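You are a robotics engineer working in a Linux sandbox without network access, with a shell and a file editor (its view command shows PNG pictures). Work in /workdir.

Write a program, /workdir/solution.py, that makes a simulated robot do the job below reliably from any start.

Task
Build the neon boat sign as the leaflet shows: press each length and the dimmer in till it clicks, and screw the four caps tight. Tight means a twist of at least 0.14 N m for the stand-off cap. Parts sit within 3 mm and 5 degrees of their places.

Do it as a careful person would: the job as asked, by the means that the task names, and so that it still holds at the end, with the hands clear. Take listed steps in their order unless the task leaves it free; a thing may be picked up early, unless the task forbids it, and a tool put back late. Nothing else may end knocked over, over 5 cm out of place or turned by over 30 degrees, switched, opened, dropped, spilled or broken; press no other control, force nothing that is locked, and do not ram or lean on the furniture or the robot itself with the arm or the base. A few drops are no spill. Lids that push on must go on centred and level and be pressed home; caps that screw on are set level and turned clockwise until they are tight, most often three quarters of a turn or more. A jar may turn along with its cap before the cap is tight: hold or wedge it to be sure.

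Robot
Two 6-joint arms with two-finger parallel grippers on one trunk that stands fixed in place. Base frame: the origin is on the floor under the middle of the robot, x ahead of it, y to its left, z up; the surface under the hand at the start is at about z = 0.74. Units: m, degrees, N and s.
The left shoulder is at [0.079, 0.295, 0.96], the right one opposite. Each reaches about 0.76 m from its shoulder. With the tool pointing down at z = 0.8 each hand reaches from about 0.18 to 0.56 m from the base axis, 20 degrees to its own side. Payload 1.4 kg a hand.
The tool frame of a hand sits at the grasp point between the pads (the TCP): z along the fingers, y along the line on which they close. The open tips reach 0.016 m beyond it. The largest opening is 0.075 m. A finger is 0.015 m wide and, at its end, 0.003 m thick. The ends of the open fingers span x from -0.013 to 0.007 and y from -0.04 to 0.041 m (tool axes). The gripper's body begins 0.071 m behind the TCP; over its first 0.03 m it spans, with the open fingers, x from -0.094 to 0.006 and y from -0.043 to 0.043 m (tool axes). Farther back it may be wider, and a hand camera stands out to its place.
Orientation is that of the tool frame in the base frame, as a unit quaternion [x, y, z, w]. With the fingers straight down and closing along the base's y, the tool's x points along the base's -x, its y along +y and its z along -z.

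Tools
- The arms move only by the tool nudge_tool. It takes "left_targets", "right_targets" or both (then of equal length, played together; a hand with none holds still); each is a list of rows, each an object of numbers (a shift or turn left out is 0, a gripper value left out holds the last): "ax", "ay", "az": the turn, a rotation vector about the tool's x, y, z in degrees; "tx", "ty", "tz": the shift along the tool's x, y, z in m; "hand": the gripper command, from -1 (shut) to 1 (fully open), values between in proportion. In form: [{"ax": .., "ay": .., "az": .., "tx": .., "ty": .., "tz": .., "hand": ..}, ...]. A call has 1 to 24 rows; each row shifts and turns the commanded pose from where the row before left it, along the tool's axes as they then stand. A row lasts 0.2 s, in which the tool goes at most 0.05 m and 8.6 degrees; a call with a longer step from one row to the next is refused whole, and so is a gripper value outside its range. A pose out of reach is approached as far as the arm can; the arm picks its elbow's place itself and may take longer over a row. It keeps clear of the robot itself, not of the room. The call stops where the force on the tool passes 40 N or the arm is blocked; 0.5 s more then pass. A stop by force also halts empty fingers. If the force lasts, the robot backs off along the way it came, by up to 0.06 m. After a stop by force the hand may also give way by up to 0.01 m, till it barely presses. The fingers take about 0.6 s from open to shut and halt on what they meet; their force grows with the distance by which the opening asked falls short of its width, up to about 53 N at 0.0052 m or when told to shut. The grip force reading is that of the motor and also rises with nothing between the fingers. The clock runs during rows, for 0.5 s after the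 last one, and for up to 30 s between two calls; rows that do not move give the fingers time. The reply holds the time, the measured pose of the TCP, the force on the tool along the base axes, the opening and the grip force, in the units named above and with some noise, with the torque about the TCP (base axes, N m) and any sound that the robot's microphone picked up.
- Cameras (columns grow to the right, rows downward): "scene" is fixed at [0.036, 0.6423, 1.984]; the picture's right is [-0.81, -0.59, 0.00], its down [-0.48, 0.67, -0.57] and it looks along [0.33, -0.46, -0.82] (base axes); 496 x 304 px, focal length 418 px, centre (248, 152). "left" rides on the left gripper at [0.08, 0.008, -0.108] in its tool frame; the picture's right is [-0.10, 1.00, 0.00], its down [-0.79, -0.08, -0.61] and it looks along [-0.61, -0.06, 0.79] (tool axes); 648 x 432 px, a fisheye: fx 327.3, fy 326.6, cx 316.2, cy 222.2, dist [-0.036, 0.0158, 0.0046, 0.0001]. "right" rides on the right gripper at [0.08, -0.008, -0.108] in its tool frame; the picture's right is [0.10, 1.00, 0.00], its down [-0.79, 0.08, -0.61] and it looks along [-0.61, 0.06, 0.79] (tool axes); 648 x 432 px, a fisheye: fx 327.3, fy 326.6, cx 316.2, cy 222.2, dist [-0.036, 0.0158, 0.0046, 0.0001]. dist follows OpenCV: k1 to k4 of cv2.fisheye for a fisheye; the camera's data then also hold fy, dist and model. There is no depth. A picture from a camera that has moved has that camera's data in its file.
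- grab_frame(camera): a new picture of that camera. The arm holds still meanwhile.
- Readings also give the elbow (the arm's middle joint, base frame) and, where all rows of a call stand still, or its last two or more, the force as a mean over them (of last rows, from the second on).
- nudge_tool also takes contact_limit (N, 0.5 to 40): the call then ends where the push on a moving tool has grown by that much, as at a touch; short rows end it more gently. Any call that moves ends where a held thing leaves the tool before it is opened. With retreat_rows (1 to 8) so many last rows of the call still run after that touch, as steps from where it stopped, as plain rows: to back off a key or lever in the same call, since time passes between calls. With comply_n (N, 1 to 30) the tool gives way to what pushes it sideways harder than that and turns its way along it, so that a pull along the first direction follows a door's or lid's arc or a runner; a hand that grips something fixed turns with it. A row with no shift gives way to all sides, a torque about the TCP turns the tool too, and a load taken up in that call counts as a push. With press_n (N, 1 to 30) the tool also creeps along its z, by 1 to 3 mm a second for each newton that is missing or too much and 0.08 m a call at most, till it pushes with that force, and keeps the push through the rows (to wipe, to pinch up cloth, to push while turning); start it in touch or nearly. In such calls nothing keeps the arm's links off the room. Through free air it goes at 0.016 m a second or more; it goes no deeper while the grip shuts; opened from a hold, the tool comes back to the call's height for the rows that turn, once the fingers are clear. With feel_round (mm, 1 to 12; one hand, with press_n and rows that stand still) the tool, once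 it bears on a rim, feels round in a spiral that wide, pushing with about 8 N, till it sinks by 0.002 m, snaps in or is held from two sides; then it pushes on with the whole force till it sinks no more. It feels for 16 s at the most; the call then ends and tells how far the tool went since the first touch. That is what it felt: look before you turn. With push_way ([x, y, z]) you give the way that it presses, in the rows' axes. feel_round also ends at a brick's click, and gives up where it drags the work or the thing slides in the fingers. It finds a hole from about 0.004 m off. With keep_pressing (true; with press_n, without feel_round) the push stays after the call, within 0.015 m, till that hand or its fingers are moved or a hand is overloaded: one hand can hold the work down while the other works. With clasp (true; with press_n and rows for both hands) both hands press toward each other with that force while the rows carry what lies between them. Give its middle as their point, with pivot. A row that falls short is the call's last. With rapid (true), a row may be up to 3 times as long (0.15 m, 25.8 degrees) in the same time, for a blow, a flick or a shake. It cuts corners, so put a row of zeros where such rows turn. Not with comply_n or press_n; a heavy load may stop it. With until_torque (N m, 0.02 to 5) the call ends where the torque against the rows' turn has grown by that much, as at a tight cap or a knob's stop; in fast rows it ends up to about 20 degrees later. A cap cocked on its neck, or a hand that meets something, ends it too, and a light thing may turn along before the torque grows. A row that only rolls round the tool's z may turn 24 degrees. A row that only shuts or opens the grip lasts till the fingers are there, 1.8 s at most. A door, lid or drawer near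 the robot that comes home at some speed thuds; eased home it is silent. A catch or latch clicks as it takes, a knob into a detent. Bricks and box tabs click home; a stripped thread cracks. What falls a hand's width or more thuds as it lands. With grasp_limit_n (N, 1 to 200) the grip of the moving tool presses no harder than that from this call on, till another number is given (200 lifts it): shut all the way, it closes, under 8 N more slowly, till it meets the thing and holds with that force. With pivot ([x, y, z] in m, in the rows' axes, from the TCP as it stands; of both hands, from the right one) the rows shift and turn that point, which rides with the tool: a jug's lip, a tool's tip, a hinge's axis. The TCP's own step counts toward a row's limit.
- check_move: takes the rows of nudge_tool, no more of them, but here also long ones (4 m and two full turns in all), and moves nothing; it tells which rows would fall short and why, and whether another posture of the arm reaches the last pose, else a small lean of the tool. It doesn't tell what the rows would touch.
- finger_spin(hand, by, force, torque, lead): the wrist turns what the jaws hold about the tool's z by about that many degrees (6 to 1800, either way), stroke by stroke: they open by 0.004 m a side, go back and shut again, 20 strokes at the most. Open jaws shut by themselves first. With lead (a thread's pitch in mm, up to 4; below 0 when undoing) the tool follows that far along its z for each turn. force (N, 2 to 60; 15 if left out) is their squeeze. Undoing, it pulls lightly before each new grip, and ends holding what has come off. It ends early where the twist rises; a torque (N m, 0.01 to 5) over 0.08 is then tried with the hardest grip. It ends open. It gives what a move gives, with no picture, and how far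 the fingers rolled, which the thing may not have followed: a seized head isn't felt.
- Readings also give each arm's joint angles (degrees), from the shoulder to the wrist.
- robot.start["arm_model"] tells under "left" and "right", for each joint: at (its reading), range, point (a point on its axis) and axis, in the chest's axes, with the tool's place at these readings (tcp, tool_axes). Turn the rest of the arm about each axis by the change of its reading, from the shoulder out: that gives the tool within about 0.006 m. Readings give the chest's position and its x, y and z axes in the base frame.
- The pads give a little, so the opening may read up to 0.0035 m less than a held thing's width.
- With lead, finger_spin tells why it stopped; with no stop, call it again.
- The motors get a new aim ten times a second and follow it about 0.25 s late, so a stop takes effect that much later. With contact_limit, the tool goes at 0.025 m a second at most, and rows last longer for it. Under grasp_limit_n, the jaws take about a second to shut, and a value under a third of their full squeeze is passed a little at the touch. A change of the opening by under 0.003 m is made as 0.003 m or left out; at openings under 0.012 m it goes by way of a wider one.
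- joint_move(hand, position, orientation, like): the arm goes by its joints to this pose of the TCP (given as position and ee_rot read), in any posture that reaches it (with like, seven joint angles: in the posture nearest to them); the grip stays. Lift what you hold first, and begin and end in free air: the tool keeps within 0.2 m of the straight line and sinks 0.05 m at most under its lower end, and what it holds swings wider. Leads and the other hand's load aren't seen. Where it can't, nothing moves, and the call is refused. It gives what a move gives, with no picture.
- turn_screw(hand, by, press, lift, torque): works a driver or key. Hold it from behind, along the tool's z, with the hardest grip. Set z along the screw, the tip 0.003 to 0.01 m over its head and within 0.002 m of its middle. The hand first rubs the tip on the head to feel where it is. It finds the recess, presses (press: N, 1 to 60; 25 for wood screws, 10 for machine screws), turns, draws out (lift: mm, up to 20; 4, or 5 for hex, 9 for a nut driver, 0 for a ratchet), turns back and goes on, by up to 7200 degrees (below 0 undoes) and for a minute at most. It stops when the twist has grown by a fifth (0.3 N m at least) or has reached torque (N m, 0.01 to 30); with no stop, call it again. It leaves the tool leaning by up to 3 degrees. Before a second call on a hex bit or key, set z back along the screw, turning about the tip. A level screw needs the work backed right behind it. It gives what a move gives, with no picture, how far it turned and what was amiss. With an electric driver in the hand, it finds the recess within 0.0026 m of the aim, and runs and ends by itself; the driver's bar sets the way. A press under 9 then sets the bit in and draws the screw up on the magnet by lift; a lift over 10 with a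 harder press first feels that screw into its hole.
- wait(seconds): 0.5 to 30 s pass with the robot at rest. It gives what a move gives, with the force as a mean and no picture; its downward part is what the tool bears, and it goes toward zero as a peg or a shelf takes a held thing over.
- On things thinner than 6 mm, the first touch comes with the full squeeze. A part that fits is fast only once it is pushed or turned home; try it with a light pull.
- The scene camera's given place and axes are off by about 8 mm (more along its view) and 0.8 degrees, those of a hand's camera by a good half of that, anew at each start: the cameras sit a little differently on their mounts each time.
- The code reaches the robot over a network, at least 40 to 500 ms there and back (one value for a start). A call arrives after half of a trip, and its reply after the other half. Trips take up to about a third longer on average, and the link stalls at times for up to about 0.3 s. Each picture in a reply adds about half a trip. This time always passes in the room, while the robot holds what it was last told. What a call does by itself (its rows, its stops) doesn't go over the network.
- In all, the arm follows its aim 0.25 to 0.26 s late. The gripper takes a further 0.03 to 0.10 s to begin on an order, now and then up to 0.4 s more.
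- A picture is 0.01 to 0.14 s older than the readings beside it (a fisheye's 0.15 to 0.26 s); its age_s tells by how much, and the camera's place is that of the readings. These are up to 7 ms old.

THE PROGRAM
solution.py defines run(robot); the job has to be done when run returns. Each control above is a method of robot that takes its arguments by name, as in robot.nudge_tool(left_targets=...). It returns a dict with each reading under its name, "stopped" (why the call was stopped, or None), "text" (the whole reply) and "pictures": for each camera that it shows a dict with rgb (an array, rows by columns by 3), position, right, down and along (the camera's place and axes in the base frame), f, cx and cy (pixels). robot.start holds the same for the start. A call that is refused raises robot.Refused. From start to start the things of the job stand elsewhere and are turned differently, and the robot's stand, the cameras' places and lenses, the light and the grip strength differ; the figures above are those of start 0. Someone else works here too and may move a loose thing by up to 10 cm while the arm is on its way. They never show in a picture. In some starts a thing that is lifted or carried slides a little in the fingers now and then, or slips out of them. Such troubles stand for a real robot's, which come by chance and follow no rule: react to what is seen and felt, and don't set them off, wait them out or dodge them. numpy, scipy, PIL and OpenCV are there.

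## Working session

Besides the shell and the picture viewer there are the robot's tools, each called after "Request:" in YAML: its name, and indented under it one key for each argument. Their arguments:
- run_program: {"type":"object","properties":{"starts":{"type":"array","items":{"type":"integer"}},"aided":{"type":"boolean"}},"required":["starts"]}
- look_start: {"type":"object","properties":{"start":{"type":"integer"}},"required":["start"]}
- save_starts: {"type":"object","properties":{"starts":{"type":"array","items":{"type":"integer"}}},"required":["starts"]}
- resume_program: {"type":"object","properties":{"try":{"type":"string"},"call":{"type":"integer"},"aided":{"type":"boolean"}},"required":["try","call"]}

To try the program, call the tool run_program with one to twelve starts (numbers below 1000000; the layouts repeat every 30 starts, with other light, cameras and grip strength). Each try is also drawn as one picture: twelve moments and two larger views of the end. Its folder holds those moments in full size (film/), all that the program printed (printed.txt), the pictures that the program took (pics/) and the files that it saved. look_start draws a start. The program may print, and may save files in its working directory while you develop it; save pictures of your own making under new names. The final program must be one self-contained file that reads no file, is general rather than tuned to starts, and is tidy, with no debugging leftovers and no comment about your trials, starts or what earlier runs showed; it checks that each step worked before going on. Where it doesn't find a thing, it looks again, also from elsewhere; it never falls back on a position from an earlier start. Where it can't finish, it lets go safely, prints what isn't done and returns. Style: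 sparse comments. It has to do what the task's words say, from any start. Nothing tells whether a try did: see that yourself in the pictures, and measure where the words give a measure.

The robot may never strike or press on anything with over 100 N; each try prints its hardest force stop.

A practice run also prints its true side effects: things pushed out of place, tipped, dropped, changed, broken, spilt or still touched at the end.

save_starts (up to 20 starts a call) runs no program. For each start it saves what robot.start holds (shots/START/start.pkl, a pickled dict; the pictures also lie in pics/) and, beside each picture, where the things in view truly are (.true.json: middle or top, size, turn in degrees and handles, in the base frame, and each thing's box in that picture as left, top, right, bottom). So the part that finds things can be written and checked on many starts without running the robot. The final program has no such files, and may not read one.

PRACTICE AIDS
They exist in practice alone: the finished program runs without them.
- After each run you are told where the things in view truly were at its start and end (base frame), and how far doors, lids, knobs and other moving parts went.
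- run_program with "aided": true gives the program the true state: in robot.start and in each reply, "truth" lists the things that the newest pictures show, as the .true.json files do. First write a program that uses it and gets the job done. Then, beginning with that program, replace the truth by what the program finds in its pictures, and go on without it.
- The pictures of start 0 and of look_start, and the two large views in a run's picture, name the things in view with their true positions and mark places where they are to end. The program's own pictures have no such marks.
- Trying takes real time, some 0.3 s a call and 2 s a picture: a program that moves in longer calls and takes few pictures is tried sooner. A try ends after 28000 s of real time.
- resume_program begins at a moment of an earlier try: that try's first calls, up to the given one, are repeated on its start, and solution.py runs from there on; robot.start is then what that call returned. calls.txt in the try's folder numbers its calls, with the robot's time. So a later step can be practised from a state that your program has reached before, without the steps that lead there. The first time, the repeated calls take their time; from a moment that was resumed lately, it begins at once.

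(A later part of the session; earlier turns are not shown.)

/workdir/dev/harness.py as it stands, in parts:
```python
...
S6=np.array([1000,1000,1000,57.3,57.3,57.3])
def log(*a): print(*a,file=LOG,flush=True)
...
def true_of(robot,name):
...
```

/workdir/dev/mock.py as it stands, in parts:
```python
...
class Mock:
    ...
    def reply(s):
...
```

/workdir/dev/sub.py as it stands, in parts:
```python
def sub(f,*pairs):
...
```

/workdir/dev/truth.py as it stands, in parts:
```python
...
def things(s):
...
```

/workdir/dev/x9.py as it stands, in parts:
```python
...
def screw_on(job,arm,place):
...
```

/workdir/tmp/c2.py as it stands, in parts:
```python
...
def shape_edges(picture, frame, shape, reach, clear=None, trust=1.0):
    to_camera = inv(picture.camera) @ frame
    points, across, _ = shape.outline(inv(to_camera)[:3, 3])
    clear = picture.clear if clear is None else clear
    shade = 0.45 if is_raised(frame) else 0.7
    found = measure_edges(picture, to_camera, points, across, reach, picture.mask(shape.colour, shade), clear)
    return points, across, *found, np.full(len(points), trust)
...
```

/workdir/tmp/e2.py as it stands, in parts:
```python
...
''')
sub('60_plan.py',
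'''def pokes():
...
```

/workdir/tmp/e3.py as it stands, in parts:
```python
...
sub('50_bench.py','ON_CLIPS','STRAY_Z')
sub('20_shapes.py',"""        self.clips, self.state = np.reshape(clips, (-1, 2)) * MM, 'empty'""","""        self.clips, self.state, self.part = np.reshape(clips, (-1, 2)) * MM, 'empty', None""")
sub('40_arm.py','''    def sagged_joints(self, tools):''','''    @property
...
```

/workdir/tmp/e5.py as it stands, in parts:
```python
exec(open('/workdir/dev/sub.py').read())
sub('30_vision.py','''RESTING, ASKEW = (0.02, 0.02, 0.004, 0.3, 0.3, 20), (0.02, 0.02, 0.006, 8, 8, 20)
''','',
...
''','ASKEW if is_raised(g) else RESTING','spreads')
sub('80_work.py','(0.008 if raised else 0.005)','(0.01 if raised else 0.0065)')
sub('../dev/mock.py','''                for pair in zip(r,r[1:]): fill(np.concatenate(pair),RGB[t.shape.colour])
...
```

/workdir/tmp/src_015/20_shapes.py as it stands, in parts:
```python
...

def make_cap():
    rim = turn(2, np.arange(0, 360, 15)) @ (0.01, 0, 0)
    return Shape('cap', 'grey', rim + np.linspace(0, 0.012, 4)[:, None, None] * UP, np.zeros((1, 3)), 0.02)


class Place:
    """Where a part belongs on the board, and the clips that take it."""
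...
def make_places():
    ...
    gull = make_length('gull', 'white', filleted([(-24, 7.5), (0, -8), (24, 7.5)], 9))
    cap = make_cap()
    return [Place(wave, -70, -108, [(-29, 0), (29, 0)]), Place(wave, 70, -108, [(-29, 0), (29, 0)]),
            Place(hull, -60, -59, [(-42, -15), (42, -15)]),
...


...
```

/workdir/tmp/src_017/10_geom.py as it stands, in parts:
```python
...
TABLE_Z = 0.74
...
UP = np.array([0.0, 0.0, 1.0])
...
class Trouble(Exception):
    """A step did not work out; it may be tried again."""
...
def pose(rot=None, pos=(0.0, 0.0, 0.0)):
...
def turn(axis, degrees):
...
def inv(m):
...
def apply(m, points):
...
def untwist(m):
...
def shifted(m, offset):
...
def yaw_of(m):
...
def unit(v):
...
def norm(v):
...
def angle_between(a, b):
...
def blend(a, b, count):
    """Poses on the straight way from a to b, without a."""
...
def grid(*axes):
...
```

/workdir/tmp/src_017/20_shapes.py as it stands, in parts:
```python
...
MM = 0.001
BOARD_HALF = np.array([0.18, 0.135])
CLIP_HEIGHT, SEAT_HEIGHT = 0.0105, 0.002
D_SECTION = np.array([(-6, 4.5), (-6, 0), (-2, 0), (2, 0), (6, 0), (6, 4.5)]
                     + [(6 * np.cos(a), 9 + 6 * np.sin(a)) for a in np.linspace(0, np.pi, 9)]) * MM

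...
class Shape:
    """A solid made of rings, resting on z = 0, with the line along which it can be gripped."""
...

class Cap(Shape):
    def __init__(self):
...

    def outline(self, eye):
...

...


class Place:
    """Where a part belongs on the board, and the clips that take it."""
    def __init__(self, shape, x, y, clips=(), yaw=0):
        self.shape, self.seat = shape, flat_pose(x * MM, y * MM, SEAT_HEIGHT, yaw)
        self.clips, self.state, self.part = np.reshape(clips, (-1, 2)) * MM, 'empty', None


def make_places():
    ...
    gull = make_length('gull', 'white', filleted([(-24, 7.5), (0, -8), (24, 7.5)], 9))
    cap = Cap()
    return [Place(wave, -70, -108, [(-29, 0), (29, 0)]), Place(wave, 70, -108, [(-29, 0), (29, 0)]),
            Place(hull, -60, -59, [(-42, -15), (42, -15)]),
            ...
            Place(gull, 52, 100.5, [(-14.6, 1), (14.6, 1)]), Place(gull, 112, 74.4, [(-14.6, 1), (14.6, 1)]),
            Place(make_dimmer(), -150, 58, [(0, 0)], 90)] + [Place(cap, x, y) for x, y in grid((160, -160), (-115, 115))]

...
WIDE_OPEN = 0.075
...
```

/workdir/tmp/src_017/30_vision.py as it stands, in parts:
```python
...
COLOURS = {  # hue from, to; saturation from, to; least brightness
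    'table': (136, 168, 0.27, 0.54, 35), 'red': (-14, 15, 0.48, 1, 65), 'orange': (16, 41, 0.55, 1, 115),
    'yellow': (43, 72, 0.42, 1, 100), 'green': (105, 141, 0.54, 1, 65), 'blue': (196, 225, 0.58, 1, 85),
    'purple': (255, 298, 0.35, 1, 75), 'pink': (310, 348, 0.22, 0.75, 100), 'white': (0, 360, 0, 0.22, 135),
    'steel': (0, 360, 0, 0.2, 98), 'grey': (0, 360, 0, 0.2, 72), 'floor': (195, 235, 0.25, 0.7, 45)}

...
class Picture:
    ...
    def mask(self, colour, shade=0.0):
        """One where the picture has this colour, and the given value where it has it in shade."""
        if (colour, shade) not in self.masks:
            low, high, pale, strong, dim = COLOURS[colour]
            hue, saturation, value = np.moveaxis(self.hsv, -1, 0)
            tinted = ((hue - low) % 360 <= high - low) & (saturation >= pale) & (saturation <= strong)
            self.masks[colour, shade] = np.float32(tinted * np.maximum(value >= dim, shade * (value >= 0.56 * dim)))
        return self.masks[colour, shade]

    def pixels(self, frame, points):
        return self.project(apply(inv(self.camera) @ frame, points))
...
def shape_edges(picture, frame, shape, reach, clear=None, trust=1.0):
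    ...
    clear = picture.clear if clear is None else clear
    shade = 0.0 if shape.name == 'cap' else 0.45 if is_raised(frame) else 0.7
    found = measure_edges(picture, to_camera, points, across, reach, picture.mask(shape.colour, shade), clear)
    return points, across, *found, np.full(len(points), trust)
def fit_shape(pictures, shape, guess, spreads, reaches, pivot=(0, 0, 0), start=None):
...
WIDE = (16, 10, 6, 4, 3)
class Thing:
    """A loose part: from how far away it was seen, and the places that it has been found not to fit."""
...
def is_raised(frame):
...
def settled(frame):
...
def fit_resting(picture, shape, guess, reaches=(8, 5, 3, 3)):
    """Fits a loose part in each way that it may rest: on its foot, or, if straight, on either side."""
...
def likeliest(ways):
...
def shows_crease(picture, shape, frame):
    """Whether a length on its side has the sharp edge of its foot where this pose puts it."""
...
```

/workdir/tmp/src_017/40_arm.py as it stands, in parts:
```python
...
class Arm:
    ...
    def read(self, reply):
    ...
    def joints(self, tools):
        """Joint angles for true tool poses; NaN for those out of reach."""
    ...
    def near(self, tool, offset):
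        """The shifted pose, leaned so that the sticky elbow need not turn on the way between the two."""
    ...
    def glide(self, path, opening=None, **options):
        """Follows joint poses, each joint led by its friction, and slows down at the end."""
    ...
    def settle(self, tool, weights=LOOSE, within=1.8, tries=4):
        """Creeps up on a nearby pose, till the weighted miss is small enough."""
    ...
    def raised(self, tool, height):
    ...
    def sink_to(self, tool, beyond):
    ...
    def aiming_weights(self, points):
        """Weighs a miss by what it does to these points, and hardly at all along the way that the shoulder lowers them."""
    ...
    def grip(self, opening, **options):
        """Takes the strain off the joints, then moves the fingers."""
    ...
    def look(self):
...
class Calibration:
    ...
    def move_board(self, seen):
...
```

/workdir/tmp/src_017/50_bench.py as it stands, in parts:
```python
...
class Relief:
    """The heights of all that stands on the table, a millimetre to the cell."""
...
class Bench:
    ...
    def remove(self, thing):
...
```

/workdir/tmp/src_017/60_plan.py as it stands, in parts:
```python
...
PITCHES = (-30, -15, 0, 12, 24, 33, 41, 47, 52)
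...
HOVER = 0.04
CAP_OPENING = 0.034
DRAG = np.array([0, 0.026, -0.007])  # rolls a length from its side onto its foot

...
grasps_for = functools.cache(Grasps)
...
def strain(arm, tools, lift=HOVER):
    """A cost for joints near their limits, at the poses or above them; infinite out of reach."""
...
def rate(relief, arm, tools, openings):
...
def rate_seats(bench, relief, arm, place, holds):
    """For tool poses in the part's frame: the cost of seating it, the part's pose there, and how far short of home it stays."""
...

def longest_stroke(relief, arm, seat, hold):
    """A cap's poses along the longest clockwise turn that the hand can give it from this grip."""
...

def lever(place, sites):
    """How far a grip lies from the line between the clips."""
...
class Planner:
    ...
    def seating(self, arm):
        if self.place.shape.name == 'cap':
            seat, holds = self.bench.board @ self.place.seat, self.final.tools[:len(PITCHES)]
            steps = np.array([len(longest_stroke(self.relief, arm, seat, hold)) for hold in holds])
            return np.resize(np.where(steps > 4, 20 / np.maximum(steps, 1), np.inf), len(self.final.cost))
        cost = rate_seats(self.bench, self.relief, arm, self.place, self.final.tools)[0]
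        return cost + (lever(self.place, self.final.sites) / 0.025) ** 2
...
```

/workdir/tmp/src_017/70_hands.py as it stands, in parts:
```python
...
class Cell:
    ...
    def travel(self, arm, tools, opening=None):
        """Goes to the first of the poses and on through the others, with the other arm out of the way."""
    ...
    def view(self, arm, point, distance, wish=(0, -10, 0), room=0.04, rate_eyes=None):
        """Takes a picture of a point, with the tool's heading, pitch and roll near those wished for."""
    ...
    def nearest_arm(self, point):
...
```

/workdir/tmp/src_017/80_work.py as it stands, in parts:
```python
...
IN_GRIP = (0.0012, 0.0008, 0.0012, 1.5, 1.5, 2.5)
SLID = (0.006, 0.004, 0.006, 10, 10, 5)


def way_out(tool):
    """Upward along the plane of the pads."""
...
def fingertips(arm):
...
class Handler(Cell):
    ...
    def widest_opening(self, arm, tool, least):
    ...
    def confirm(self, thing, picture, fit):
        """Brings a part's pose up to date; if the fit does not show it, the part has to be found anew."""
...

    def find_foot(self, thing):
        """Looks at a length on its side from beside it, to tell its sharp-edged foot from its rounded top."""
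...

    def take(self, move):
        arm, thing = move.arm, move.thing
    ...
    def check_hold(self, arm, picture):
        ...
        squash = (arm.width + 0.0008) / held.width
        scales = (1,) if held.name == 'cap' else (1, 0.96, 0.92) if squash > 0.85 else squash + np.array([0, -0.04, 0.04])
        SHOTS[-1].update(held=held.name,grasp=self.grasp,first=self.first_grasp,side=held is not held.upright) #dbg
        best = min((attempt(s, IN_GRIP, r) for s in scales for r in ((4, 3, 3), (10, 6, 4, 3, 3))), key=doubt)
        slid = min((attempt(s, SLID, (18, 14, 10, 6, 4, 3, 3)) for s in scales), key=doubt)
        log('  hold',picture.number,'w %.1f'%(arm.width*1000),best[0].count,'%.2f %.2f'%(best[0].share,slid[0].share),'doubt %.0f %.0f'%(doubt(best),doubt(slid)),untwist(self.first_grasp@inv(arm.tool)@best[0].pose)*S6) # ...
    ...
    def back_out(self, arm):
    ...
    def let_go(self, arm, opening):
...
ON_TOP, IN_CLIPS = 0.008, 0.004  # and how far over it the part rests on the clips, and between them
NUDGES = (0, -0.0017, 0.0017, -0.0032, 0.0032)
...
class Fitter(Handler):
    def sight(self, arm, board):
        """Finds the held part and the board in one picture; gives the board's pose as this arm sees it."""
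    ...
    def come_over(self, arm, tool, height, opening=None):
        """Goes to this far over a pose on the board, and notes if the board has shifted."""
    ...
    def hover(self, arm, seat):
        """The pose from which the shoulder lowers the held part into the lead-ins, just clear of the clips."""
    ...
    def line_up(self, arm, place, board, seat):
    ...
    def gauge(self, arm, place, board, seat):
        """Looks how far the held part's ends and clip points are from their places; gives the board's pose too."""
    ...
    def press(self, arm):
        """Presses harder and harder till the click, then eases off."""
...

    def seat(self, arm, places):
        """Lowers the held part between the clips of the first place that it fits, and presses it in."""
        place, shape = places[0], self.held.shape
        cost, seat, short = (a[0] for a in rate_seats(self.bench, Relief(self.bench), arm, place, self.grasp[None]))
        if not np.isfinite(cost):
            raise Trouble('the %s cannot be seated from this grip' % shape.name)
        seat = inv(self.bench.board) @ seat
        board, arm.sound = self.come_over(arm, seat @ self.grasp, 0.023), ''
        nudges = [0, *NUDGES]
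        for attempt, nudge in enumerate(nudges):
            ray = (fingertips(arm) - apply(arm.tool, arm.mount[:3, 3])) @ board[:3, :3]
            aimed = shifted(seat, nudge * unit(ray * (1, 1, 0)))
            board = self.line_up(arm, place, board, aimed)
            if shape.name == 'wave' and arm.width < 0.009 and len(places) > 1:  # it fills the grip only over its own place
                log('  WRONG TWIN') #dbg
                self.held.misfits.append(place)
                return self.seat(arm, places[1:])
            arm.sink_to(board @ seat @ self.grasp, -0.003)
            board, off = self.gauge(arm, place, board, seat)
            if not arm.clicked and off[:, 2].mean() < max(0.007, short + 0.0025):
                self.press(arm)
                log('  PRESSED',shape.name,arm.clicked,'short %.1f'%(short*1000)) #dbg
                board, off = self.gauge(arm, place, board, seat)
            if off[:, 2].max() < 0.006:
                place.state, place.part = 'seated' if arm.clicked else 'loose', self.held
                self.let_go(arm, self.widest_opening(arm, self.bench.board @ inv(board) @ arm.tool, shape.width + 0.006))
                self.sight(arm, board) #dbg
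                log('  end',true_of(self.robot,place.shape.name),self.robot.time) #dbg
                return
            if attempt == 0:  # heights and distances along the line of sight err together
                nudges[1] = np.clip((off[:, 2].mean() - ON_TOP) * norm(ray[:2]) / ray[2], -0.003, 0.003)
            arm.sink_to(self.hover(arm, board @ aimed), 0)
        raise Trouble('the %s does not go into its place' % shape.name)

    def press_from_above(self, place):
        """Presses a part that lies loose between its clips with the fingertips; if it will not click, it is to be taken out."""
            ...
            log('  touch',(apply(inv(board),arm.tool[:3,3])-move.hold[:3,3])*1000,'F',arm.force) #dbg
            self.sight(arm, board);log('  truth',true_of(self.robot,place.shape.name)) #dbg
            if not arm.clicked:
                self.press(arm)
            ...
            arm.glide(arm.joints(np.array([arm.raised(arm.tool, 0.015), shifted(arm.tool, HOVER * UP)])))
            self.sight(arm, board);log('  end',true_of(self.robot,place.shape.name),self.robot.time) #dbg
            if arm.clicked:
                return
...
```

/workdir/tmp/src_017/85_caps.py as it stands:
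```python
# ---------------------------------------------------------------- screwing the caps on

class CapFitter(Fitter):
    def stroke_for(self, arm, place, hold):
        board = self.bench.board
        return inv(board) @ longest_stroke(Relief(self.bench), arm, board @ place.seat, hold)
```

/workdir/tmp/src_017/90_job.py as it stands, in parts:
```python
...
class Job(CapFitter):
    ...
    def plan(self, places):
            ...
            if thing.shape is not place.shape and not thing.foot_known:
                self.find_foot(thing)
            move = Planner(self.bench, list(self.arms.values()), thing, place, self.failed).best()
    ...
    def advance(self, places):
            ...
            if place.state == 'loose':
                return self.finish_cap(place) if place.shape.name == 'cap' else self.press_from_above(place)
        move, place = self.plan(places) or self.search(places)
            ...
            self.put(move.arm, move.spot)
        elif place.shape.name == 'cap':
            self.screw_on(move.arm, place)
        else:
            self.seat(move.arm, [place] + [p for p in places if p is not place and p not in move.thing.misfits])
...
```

```bash
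cd /workdir/src; cat > ../tmp/ed1.py <<'E'
exec(open('../dev/sub.py').read())
s=open('20_shapes.py').read();a=s.index('class Cap(Shape)');b=s.index('class Place:')
s=s[:a]+'''def make_cap():
    rim = turn(2, np.arange(0, 360, 7.5)) @ (0.012, 0, 0)
    return Shape('cap', 'steel', rim + np.linspace(0, 0.012, 3)[:, None, None] * UP, np.zeros((1, 3)), 0.024, range(0, 360, 15))


'''+s[b:];open('20_shapes.py','w').write(s)
sub('20_shapes.py','    cap = Cap()\n','    cap = make_cap()\n',
"[Place(cap, x, y) for x, y in grid((160, -160), (-115, 115))]","[Place(cap, x, y, [(0, 0)]) for x, y in STUDS]",
"CLIP_HEIGHT, SEAT_HEIGHT = 0.0105, 0.002\n","CLIP_HEIGHT, SEAT_HEIGHT = 0.0105, 0.002\nSTUDS = grid((160, -160), (-115, 115))\n",
"np.reshape(clips, (-1, 2)) * MM, 'empty', None\n","np.reshape(clips, (-1, 2)) * MM, 'empty', None\n        self.turned, self.tries = 0, 0\n")
sub('30_vision.py',"    'steel': (0, 360, 0, 0.2, 98), 'grey'","    'grey'",
'''        if (colour, shade) not in self.masks:
            low, high, pale, strong, dim = COLOURS[colour]
            hue, saturation, value = np.moveaxis(self.hsv, -1, 0)
''','''        hue, saturation, value = np.moveaxis(self.hsv, -1, 0)
        if colour == 'steel':  # it takes on the light and the colours around it
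            return np.float32(((0.35 - saturation) / 0.15).clip(0, 1) * ((value - 35) / 70).clip(0, 1))
        if (colour, shade) not in self.masks:
            low, high, pale, strong, dim = COLOURS[colour]
''',
"    shade = 0.0 if shape.name == 'cap' else 0.45 if is_raised(frame) else 0.7\n","    shade = 0.45 if is_raised(frame) else 0.7\n")
sub('60_plan.py','''        if self.place.shape.name == 'cap':
            seat, holds = self.bench.board @ self.place.seat, self.final.tools[:len(PITCHES)]
            steps = np.array([len(longest_stroke(self.relief, arm, seat, hold)) for hold in holds])
            return np.resize(np.where(steps > 4, 20 / np.maximum(steps, 1), np.inf), len(self.final.cost))
''','',"CAP_OPENING = 0.034\n","")
s=open('60_plan.py').read();a=s.index('def longest_stroke');b=s.index('def lever(');open('60_plan.py','w').write(s[:a]+s[b:])
s=open('80_work.py').read();a=s.index('    def find_foot');b=s.index('    def take(')
s=s[:a]+'''    def find_foot(self, thing, contrary):
        """Looks at a length on its side from beside it, to tell its sharp-edged foot from its rounded top."""
        def rate_eyes(eyes):
            x, y, z = apply(inv(thing.pose), eyes).T
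            return ((np.degrees(np.arctan2(abs(y), z)) - 43) / 6) ** 2 + (x / 0.12) ** 2

        middle = thing.pose[:3, 3]
        views = (self.view(self.nearest_arm(middle), middle, distance, room=0.02, rate_eyes=rate_eyes)
                 for distance in max(0.13 + thing.shape.radius, 0.18) + np.array([0, 0.04, 0.09]))
        picture = next(filter(None, views), None)
        if picture:
            facing = apply(inv(thing.pose), picture.camera[:3, 3])[1] > 0
            _, (_, toward), (_, away) = fit_resting(picture, thing.shape, thing.pose @ pose(turn(2, 0 if facing else 180)), WIDE)
            log('  FOOT',picture.number,'eye',apply(inv(thing.pose),picture.camera[:3,3])*1000,[round(float(f.misfit*f.visible),1) for f in (toward,away)],contrary) #dbg
            fit = toward if shows_crease(picture, thing.shape, toward.pose) != contrary else away
            fit.share = max(toward.share, away.share)
            self.confirm(thing, picture, fit)
        thing.foot_known = True

    def overlook(self, arm, thing, tool):
        """Looks at a part from a little behind a pose of the hand; gives the picture and the part's pose as this arm sees it."""
        expected = thing.pose
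        overlooks = np.r_[tool @ pose(None, np.outer((0.09, 0.07, 0.05), -UP)), [shifted(tool, HOVER * UP)]]
        self.travel(arm, [overlooks[np.isfinite(strain(arm, overlooks, 0)).argmax()]], WIDE_OPEN)
        picture = arm.look()
        ways = fit_resting(picture, thing.shape, expected, WIDE)
        log('  ways',[round(float(f.misfit*f.visible),1) for _,f in ways]) #dbg
        shape, fit = likeliest(ways)
        self.confirm(thing, picture, fit)
        if shape is not thing.shape:
            thing.shape, thing.foot_known = shape, False
            raise Trouble('the %s rests on another side than expected' % shape.name)
        lies = pose(expected[:3, :3], fit.pose[:3, 3]) if shape.name == 'cap' else ways[shape is not shape.upright][1].pose
        thing.pose = settled(lies)
        return picture, lies

    def approach(self, move):
        """Brings the hand to just over a part, by two pictures; gives the part's pose as this arm sees it."""
        arm, thing, shape, planned = move.arm, move.thing, move.thing.shape, move.thing.pose
        first, lies = self.overlook(arm, thing, planned @ move.hold)
        if norm(apply(planned, shape.line) - apply(thing.pose, shape.line)).max() > 0.012:
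            raise Trouble('the %s has moved' % shape.name)
        tool = lies @ move.hold
        opening = move.opening and self.widest_opening(arm, thing.pose @ move.hold, move.opening)
        way = way_out(tool)
        arm.glide(arm.joints(np.array([shifted(tool, 0.04 * way), arm.near(tool, 0.02 * way)])), opening)
        if is_raised(lies):
            fit = fit_shape([first, arm.look()], shape, lies, (0.006, 0.006, 0.006, 5, 5, 3), (12, 8, 5, 3))
        else:
            fit = fit_shape([arm.look()], shape, lies, (0.003, 0.003, 0.0015, 0.3, 0.3, 2), (8, 5, 3))
        log('  close',fit.count,'%.2f'%fit.share,untwist(inv(lies)@fit.pose)*S6,'open',opening,'z %.1f'%(1000*(fit.pose[2,3]-TABLE_Z))) #dbg
        if fit.share < (0.45 if is_raised(lies) else 0.55):
            raise Trouble('the %s has moved' % shape.name)
        return fit.pose

    def roll_over(self, move):
        """Draws the shut fingertips across a length on its side, which tips it onto its foot."""
        arm, thing = move.arm, move.thing
        lies = self.approach(move)
        touch = lies @ move.hold
        arm.settle(arm.raised(touch, 0.006), arm.aiming_weights([fingertips(arm)]), 2)
        arm.sink_to(touch, 0.008)
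        log('  touch miss',apply(inv(lies),arm.tool[:3,3])*1000-move.hold[:3,3]*1000,'F',arm.force) #dbg
        ending = shifted(touch, lies[:3, :3] @ DRAG)
        arm.glide(arm.joints(blend(shifted(touch, -0.008 * UP), shifted(ending, -0.005 * UP), 6)))
        log('  drag miss',apply(inv(lies),arm.tool[:3,3])*1000-move.hold[:3,3]*1000,'F',arm.force) #dbg
        self.bench.remove(thing)
        thing = Thing(thing.shape.upright, thing.pose @ pose(None, (0, 0.012, 0)))
        self.bench.things.append(thing)
        arm.glide(arm.joints(np.array([shifted(ending, lies[:3, 1] * 0.004 + 0.02 * UP), shifted(ending, HOVER * UP)])))
        self.overlook(arm, thing, shifted(touch, lies[:3, 1] * 0.006))
        log('  ROLLED') #dbg

'''+s[b:]
a=s.index('    def seat(');b=s.index('    def press_from_above')
s=s[:a]+'''    def seat(self, arm, places):
        """Lowers the held part into the first place that it fits, and presses it in; a cap is only set on its stud."""
        place, shape = places[0], self.held.shape
        cost, seat, short = (a[0] for a in rate_seats(self.bench, Relief(self.bench), arm, place, self.grasp[None]))
        if not np.isfinite(cost):
            raise Trouble('the %s cannot be seated from this grip' % shape.name)
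        seat = inv(self.bench.board) @ seat
        board, arm.sound = self.come_over(arm, seat @ self.grasp, 0.023), ''
        nudges = [0, *NUDGES]
        for attempt, nudge in enumerate(nudges):
            ray = (fingertips(arm) - apply(arm.tool, arm.mount[:3, 3])) @ board[:3, :3]
            aimed = shifted(seat, nudge * unit(ray * (1, 1, 0)))
            board = self.line_up(arm, place, board, aimed)
            if shape.name == 'wave' and arm.width < 0.009 and len(places) > 1:  # it fills the grip only over its own place
                log('  WRONG TWIN') #dbg
                self.held.misfits.append(place)
                return self.seat(arm, places[1:])
            arm.sink_to(board @ seat @ self.grasp, 0.001 if shape.name == 'cap' else -0.003)
            board, off = self.gauge(arm, place, board, seat)
            if shape.name != 'cap' and not arm.clicked and off[:, 2].mean() < max(0.007, short + 0.0025):
                self.press(arm)
                log('  PRESSED',shape.name,arm.clicked,'short %.1f'%(short*1000)) #dbg
                board, off = self.gauge(arm, place, board, seat)
            if off[:, 2].max() < (0.005 if shape.name == 'cap' else 0.006):
                place.state, place.part, place.turned = 'seated' if arm.clicked else 'loose', self.held, 0
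                self.let_go(arm, self.widest_opening(arm, self.bench.board @ inv(board) @ arm.tool, shape.width + 0.006))
                log('  end',self.robot.time) #dbg
                return
            if attempt == 0:  # heights and distances along the line of sight err together
                nudges[1] = np.clip((off[:, 2].mean() - ON_TOP) * norm(ray[:2]) / ray[2], -0.003, 0.003)
            arm.sink_to(self.hover(arm, board @ aimed), 0)
        raise Trouble('the %s does not go into its place' % shape.name)

'''+s[b:]
open('80_work.py','w').write(s)
sub('80_work.py',"        scales = (1,) if held.name == 'cap' else (1, 0.96, 0.92) if squash > 0.85 else squash + np.array([0, -0.04, 0.04])\n",
"        scales = (1,) if held.name == 'cap' else (1, 0.96, 0.92) if squash > 0.85 else squash + np.array([0, -0.04, 0.04])\n        wide = CAP_SLID if held.name == 'cap' else SLID\n",
"attempt(s, SLID, (18","attempt(s, wide, (18",
"SLID = (0.006, 0.004, 0.006, 10, 10, 5)\n","SLID, CAP_SLID = (0.006, 0.004, 0.006, 10, 10, 5), (0.003, 0.003, 0.003, 3, 3, 1)\n",
"            self.sight(arm, board);log('  truth',true_of(self.robot,place.shape.name)) #dbg\n","",
"            self.sight(arm, board);log('  end',true_of(self.robot,place.shape.name),self.robot.time) #dbg\n","")
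sub('90_job.py',"self.find_foot(thing)","self.find_foot(thing, sum(move.kind == 'roll' for move in self.failed) in (2, 4))",
"self.finish_cap(place)","self.screw_tight(place)",
"""        elif place.shape.name == 'cap':
            self.screw_on(move.arm, place)
""","")
open('85_caps.py','w').write('''# ---------------------------------------------------------------- screwing the caps tight

CAP_OPENING = 0.034
CAP_GRIP = 24  # so light that the fingers slip before a thread suffers
TIGHT = 0.17  # N m
STROKE_STEP = 7.5
LEAST_TURN, MOST_TURN = 500, 1700  # degrees that a cap takes from its stud's tip to tight
ABOUT_CAP = np.diag(1 / np.r_[0.003, 0.003, 0.0025, np.radians([2, 2, 6])])


def longest_stroke(relief, arm, seat, hold):
    """A cap's poses along the longest clockwise turn that the hand can give it from this grip."""
    caps = seat @ pose(turn(2, -np.arange(0, 720, STROKE_STEP)))
    free = rate(relief, arm, caps @ hold, CAP_OPENING) < 3
    run = max(np.split(np.arange(len(free)), np.flatnonzero(~free)), key=len)[1:]
    return caps[run[max(len(run) - 20, 0) // 2:][:20]]


class CapFitter(Fitter):
    def choose_stroke(self, place):
        """An arm, and its poses on the board for a long stroke; a different one at each try."""
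        relief, board, options = Relief(self.bench), self.bench.board, []
        for arm, (pitch, hold) in itertools.product(self.arms.values(), zip(PITCHES, grasps_for(place.shape).tools)):
            tools = longest_stroke(relief, arm, board @ place.seat, hold) @ hold
            if len(tools) > 3:
                options.append((40 / (len(tools) - 1) + (pitch / 45) ** 2 + strain(arm, tools).mean() / 2, arm, inv(board) @ tools))
        if not options:
            raise Trouble('a cap is out of reach')
        _, arm, tools = sorted(options, key=lambda option: option[0])[place.tries % min(len(options), 3)]
        place.tries += 1
        return arm, tools

    def stroke(self, arm, axis, degrees):
        """Grips the cap, turns it clockwise and lets go; gives how far it went, and whether the twist stopped it."""
        arm.grip(0, grasp_limit_n=CAP_GRIP)
        start, resisted = arm.tool, False
        if abs(arm.width - 0.024) > 0.003:
            return None, False
        spins = pose(turn(2, -np.arange(0, degrees + 1, STROKE_STEP)[1:]), -0.003 * UP)
        path = arm.joints(axis @ spins @ inv(axis) @ start)
        try:
            arm.glide(path[np.cumprod(~np.isnan(path[:, 0]), dtype=bool)], until_torque=TIGHT)
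        except Trouble as stop:
            resisted = 'torque' in str(stop)
            if not resisted:
                raise
        return -yaw_of(arm.tool @ inv(start)), resisted

    def screw_tight(self, place):
        """Turns a cap stroke by stroke, till it resists the twist twice in a row."""
        arm, tools = self.choose_stroke(place)
        opening = min(self.widest_opening(arm, self.bench.board @ tool, CAP_OPENING) for tool in tools[::2])
        log('CAP',arm.hand,place.seat[:2,3],'stroke',(len(tools)-1)*STROKE_STEP,'tilt %.0f'%angle_between(tools[0,:3,2],-UP),'open',opening,'t',self.robot.time,'call',self.robot.count) #dbg
        board = self.come_over(arm, tools[0], 0.022, opening)
        arm.settle(arm.raised(board @ tools[0], 0.018), ABOUT_CAP, 0.7, 2)
        arm.sink_to(board @ tools[0], 0)
        trim, resisted_before = np.zeros(6), False
        while True:
            board = self.sight(arm, board)
            miss=arm.miss(board@tools[0]);hh=cap_height(self,board,place) #dbg
            arm.settle(board @ tools[0], ABOUT_CAP, 1, 3)
            miss2=arm.miss(board@tools[0]) #dbg
            turned, resisted = self.stroke(arm, board @ place.seat, (len(tools) - 1) * STROKE_STEP)
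            log('  stroke',turned and round(turned),resisted,'sum %.0f'%place.turned,hh,'miss',miss[:3]*1000,miss2[:3]*1000,'w %.1f'%(arm.width*1000),'F',arm.force,'M',arm.reply[arm.hand+'_moment'],'board',board[:2,3]*1000,'%.1f'%yaw_of(board),'t',self.robot.time) #dbg
            if turned is None:
                place.state, self.last_seen = 'empty', (board @ place.seat)[:3, 3]
                arm.grip(opening)
                raise Trouble('the cap is not on its stud')
            place.turned += turned
            arm.grip(opening)
            if (resisted and resisted_before and turned < 35) or place.turned > MOST_TURN:
                break
            resisted_before = resisted
            back = arm.joints(board @ tools[min(max(round(turned / STROKE_STEP), 1), len(tools)) - 1::-1])
            back = back[~np.isnan(back[:, 0])]
            arm.glide(back + trim * np.linspace(0, 1, len(back) + 1)[1:, None])
            trim = (trim + 0.7 * (back[-1] - arm.q)).clip(-0.8, 0.8)
        probe(self,arm,board,place,tools,opening) #dbg
        self.back_out(arm)
        self.calibration.move_board(board)
        if not resisted or place.turned < LEAST_TURN * (place.tries < 3):
            place.turned = min(place.turned, LEAST_TURN)
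            raise Trouble('the cap does not screw tight')
        place.state = 'seated'
''')
E
python3 ../tmp/ed1.py; cd ..; cat dev/mock.py | head -150
```

```text
# crude stand-in for the robot: play-operator joints, flat-shaded pictures, height-only contact.  usage: mock.py START [troubles]
import os,sys,time as _t
exec(open('/workdir/dev/plantest.py').read().split("if __name__")[0])
RGB=dict(red=(200,40,40),orange=(240,140,30),yellow=(235,220,60),green=(40,200,60),blue=(30,110,230),purple=(140,60,200),pink=(240,130,190),white=(230,230,230),grey=(130,130,132),steel=(150,150,152))
class Mock:
    class Refused(Exception): pass
    def __init__(s,start,trouble=0):
        s.start=pickle.load(open(f'/workdir/shots/{start%40}/start.pkl','rb'));s.t=0;s.rng=np.random.default_rng(start);s.trouble=trouble
        b,_=setup(start%40);s.board=b.board;s.things=b.things;s.places=b.places
        s.q={h:read_joints(h,s.start) for h in SIDE};s.aim={h:v.copy() for h,v in s.q.items()};s.w={h:.075 for h in SIDE};s.F={h:np.zeros(3) for h in SIDE}
        s.err={h:ERROR_MEAN+ERROR_SPREAD*s.rng.normal(size=18)*.6 for h in SIDE};s.held={};s.text='';s.fixed=[];s.rays={};s.stopped=None;s.turned={}
        s.tex=np.full((1080,1440,3),45,np.uint8)
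        for p in s.places[:14]: cv2.polylines(s.tex,[np.int32((apply(p.seat,p.shape.line)[:,:2]+BOARD_HALF)*4000*16)],False,(150,150,150),11,cv2.LINE_AA,4)
    def tool(s,h,q=None):
        q=s.q[h] if q is None else q;return true_tool(h,s.err[h],q+sag(h,q))
    def reply(s):
        r=dict(time_s=s.t,stopped=s.stopped,text=s.text,pictures={});s.text='';s.stopped=None
        for h,q in s.q.items():
            q=q+BACKLASH*np.clip(s.aim[h]-q,-1,1);side=SIDE[h];r[h+'_joint angles']=[-side*q[0],q[1],0,q[2]+90,q[3],side*q[4]+90,-side*q[5]]
            r[h+'_position']=forward(h,q)[:3,3];r[h+'_width']=s.w[h];r[h+'_ft_force']=s.F[h];r[h+'_moment']=[0,0,0];r[h+'_grip_force']=0
        return r
    def seat_of(s,t,frame):
        for p in s.places:
            if p.shape is t.shape:
                for a in p.shape.turns if t.shape.name!='cap' else [yaw_of(inv(s.board@p.seat)@frame)]:
                    f=s.board@p.seat@pose(turn(2,a))
                    if norm((apply(frame,t.shape.line)-apply(f,t.shape.line))[:,:2]).max()<.0028: return f
    def floor(s,pts): return np.where((abs(apply(inv(s.board),pts)[:,:2])-BOARD_HALF).max(1)<0,BOARD_Z,TABLE_Z)
    def gap(s,h,q):
        T=s.tool(h,q);pts=apply(T,fingers(s.w[h])[::3]);g=(pts[:,2]-s.floor(pts)).min();s.on=None
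        for t in s.things:
            if t is s.held.get(h,[0])[0]:
                f=T@s.held[h][1];pts=apply(f,t.shape.points[::3]);fl=s.floor(pts);seat=s.seat_of(t,f)
                if fl.max()>.75 and seat is not None: e=apply(f,t.shape.line)[:,2].mean()-BOARD_Z-.003
                else: e=(pts[:,2]-fl-.0085*(fl>.75)).min()
                if e<g: g=e;s.on=(t,seat)
            elif s.w[h]<.004 and t.shape is not t.shape.upright:
                tip=apply(inv(t.pose)@T,(0,0,.016))
                if abs(tip[0])<t.shape.line[-1,0] and .012<tip[1]<.025 and tip[2]<.011: t.shape=t.shape.upright;t.pose=t.pose@pose(None,(0,.012,0))
            elif s.w[h]<.004 and t.pose[2,3]>.76:
                tip=apply(T,(0,0,.016))
                if norm((apply(t.pose,t.shape.line)-tip)[:,:2]).min()<.006: g=tip[2]-t.pose[2,3]-.015;s.on=(t,s.seat_of(t,t.pose))
        return g
    def go(s,h,aim):
        assert np.isfinite(aim).all(),'row out of reach'
        lag=(aim+s.aim[h])/2;s.aim[h]=aim;b=np.array([.5,.1+.15*abs(weight_torque(h,s.q[h])[1]),1.15,1.15,1.1,.85])+s.rng.normal(size=6)*.05;q=np.clip(s.q[h],lag-BIAS-b,lag-BIAS+b);s.F[h]=np.zeros(3)
        if s.tool(h,q)[2,3]<.9 and s.gap(h,q)<-1e-5 and s.gap(h,q)<s.gap(h,s.q[h]):
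            J=jacobian(h,s.q[h])[:3];tau=(s.q[h]-q)*STIFFNESS;s.F[h]=np.linalg.lstsq(J.T,tau,rcond=None)[0];F=s.F[h];lo,hi=s.q[h],q
            for _ in range(6):
                mid=(lo+hi)/2
                if s.gap(h,mid)<0: hi=mid
                else: lo=mid
            q=lo;s.gap(h,hi)
            if s.on and s.on[1] is not None and F[2]>20 and s.on[0] not in s.fixed and s.on[0].shape.name!='cap': s.fixed.append(s.on[0]);s.text+='heard: snap'
        s.q[h]=q
        if h in s.held:
            t=s.held[h][0];t.pose=s.tool(h)@s.held[h][1]
            if t.pose[2,3]>.8 and s.rng.random()<.004*s.trouble: print('  [slips out]',t.shape.name,s.t);s.drop(h);s.w[h]=0
            elif t.pose[2,3]>.8 and s.rng.random()<.01*s.trouble: print('  [slides]',t.shape.name,s.t);s.held[h]=(t,twist(np.array([.003,0,.002,0,.1,0])*s.rng.normal(size=6))@s.held[h][1])
    def drop(s,h):
        t=s.held.pop(h)[0];seat=s.seat_of(t,t.pose)
        if seat is not None and t.pose[2,3]<BOARD_Z+.011: t.pose=seat;return
        f=t.pose@(np.eye(4) if t.shape is t.shape.upright else pose(turn(0,90),(0,.0075,.006)));up=t.shape.upright;z=s.floor(f[None,:3,3])[0];z+=.0085*(z>.75)
        if f[2,2]>.75 or not up.on_side: t.shape=up;t.pose=flat_pose(*f[:2,3],z,yaw_of(f))
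        else: t.shape=up.on_side;t.pose=flat_pose(*apply(f,(0,0,.0075))[:2],z,yaw_of(f)+180*(f[2,1]<0))
    def hand(s,h,v):
        w=.0375*(v+1)
        if h in s.held:
            if w>s.held[h][0].shape.width: s.drop(h);s.w[h]=w
            return
        T=s.tool(h)
        for t in s.things:
            p=apply(inv(T)@t.pose,t.shape.line+.007*UP);near=(abs(p[:,0])<.012)&(abs(p[:,1])<s.w[h]/2-t.shape.width/2+.002)&(p[:,2]<.0225)&(p[:,2]>-.005)
            if w<t.shape.width and near.any() and t not in s.fixed:
                s.held[h]=(t,shifted(inv(T)@t.pose,(0,-p[near,1].mean(),0)));s.w[h]=t.shape.width-.0003;return
        s.w[h]=w
    def nudge_tool(s,**k):
        for h in SIDE:
            rows=k.get(h+'_targets',[]);assert len(rows)<=24
            for r in rows:
                x=np.r_[[r.get(a,0) for a in('tx','ty','tz')],np.radians([r.get(a,0) for a in('ax','ay','az')])];assert np.isfinite(x).all() and norm(x[:3])<.05
                if 'hand' in r: s.hand(h,r['hand'])
                s.go(h,inverse(h,forward(h,s.aim[h])@twist(x)));s.t+=.2
            if rows: s.go(h,s.aim[h])
            for t in s.things:
                if s.trouble and t.pose[2,3]<.745 and not s.held and norm(t.pose[:3,3]-s.tool(h)[:3,3])<.12 and s.rng.random()<.02*s.trouble:
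                    f=shifted(t.pose,np.r_[s.rng.uniform(-.07,.07,2),0]);L=apply(f,t.shape.line)
                    if s.floor(apply(f,t.shape.points*(1.3,2,1))).max()<.75 and all(o is t or norm(apply(o.pose,o.shape.line)[:,None]-L).min()>.03 for o in s.things): t.pose=f;print('  [moved]',t.shape.name,s.t)
        s.t+=.8;return s.reply()
    def joint_move(s,hand,position,orientation,like=None):
        s.aim[hand]=inverse(hand,pose(Rotation.from_quat(orientation).as_matrix(),position));s.go(hand,s.aim[hand]);s.t+=2;return s.reply()
    def grab_frame(s,camera):
        shot=dict(s.start['pictures'][camera]);P=Picture(shot,np.ones(3),MOUNT[camera],0);P.place(s.tool(camera))
        if camera not in s.rays:
            d=(grid(np.arange(432),np.arange(648))[:,::-1]-P.centre)/P.focal;r=norm(d);a=np.linspace(0,1.5,500);a=np.interp(r,a*np.polyval([*P.dist[::-1],1],a*a),a)
            s.rays[camera]=np.float32(np.c_[d*(np.sin(a)/np.maximum(r,1e-9))[:,None],np.cos(a)]).reshape(432,648,3)
        M=inv(s.board)@P.camera;R=s.rays[camera]@np.float32(M[:3,:3].T);k=M[2,3]/np.maximum(-R[...,2],1e-3);at=(M[:2,3]+R[...,:2]*k[...,None]+BOARD_HALF)*4000
        im=cv2.remap(s.tex,*np.float32(at).transpose(2,0,1),cv2.INTER_LINEAR,borderValue=tuple(TABLE_RGB));im=cv2.resize(im,None,fx=2,fy=2)
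        def fill(px,c):
            if abs(px).max()<1e4: cv2.fillConvexPoly(im,cv2.convexHull(np.int32((px*2+.5)*16)),c,8,4)
        for t in sorted(s.things,key=lambda t:t.pose[2,3]):
            if apply(inv(P.camera),t.pose[:3,3])[2]>.02:
                r=P.pixels(t.pose,t.shape.rings)
                for pair in zip(r,r[1:]): fill(np.concatenate(pair),(80,80,82) if t.shape.name=='cap' else RGB[t.shape.colour])
                if t.shape.name=='cap': fill(r[-1],RGB['steel'])
        for c,side in zip(FINGER_CORNERS,(SIDE[camera],-SIDE[camera])):
            c=finger(np.r_[c,[(-.05,.01,-.06)]],side,s.w[camera])
            for idx in ([0,1,2,5,4],[2,3,6,5]): fill(P.pixels(P.tool,c[idx]),(25,25,28))
        shot['rgb']=cv2.resize(im,None,fx=.5,fy=.5,interpolation=cv2.INTER_AREA);s.t+=.4;s.n=getattr(s,'n',0)+1
        if os.environ.get('PICS'): cv2.imwrite('mock%03d.png'%(s.n-1),shot['rgb'][...,::-1])
        r=s.reply();r['pictures']={camera:shot};return r
if __name__=='__main__':
    os.makedirs('/workdir/tmp/m'+sys.argv[1],exist_ok=True);os.chdir('/workdir/tmp/m'+sys.argv[1]);m=Mock(int(sys.argv[1]),float(sys.argv[2]) if sys.argv[2:] else 0)
    import types;sol=types.ModuleType('sol');sys.modules['sol']=sol;exec(compile(open('/workdir/solution.py').read(),'/workdir/solution.py','exec'),sol.__dict__)
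    t0=_t.time();sol.run(m);print('t %.0f cpu %.0f fixed %d'%(m.t,_t.time()-t0,len(m.fixed)))
```

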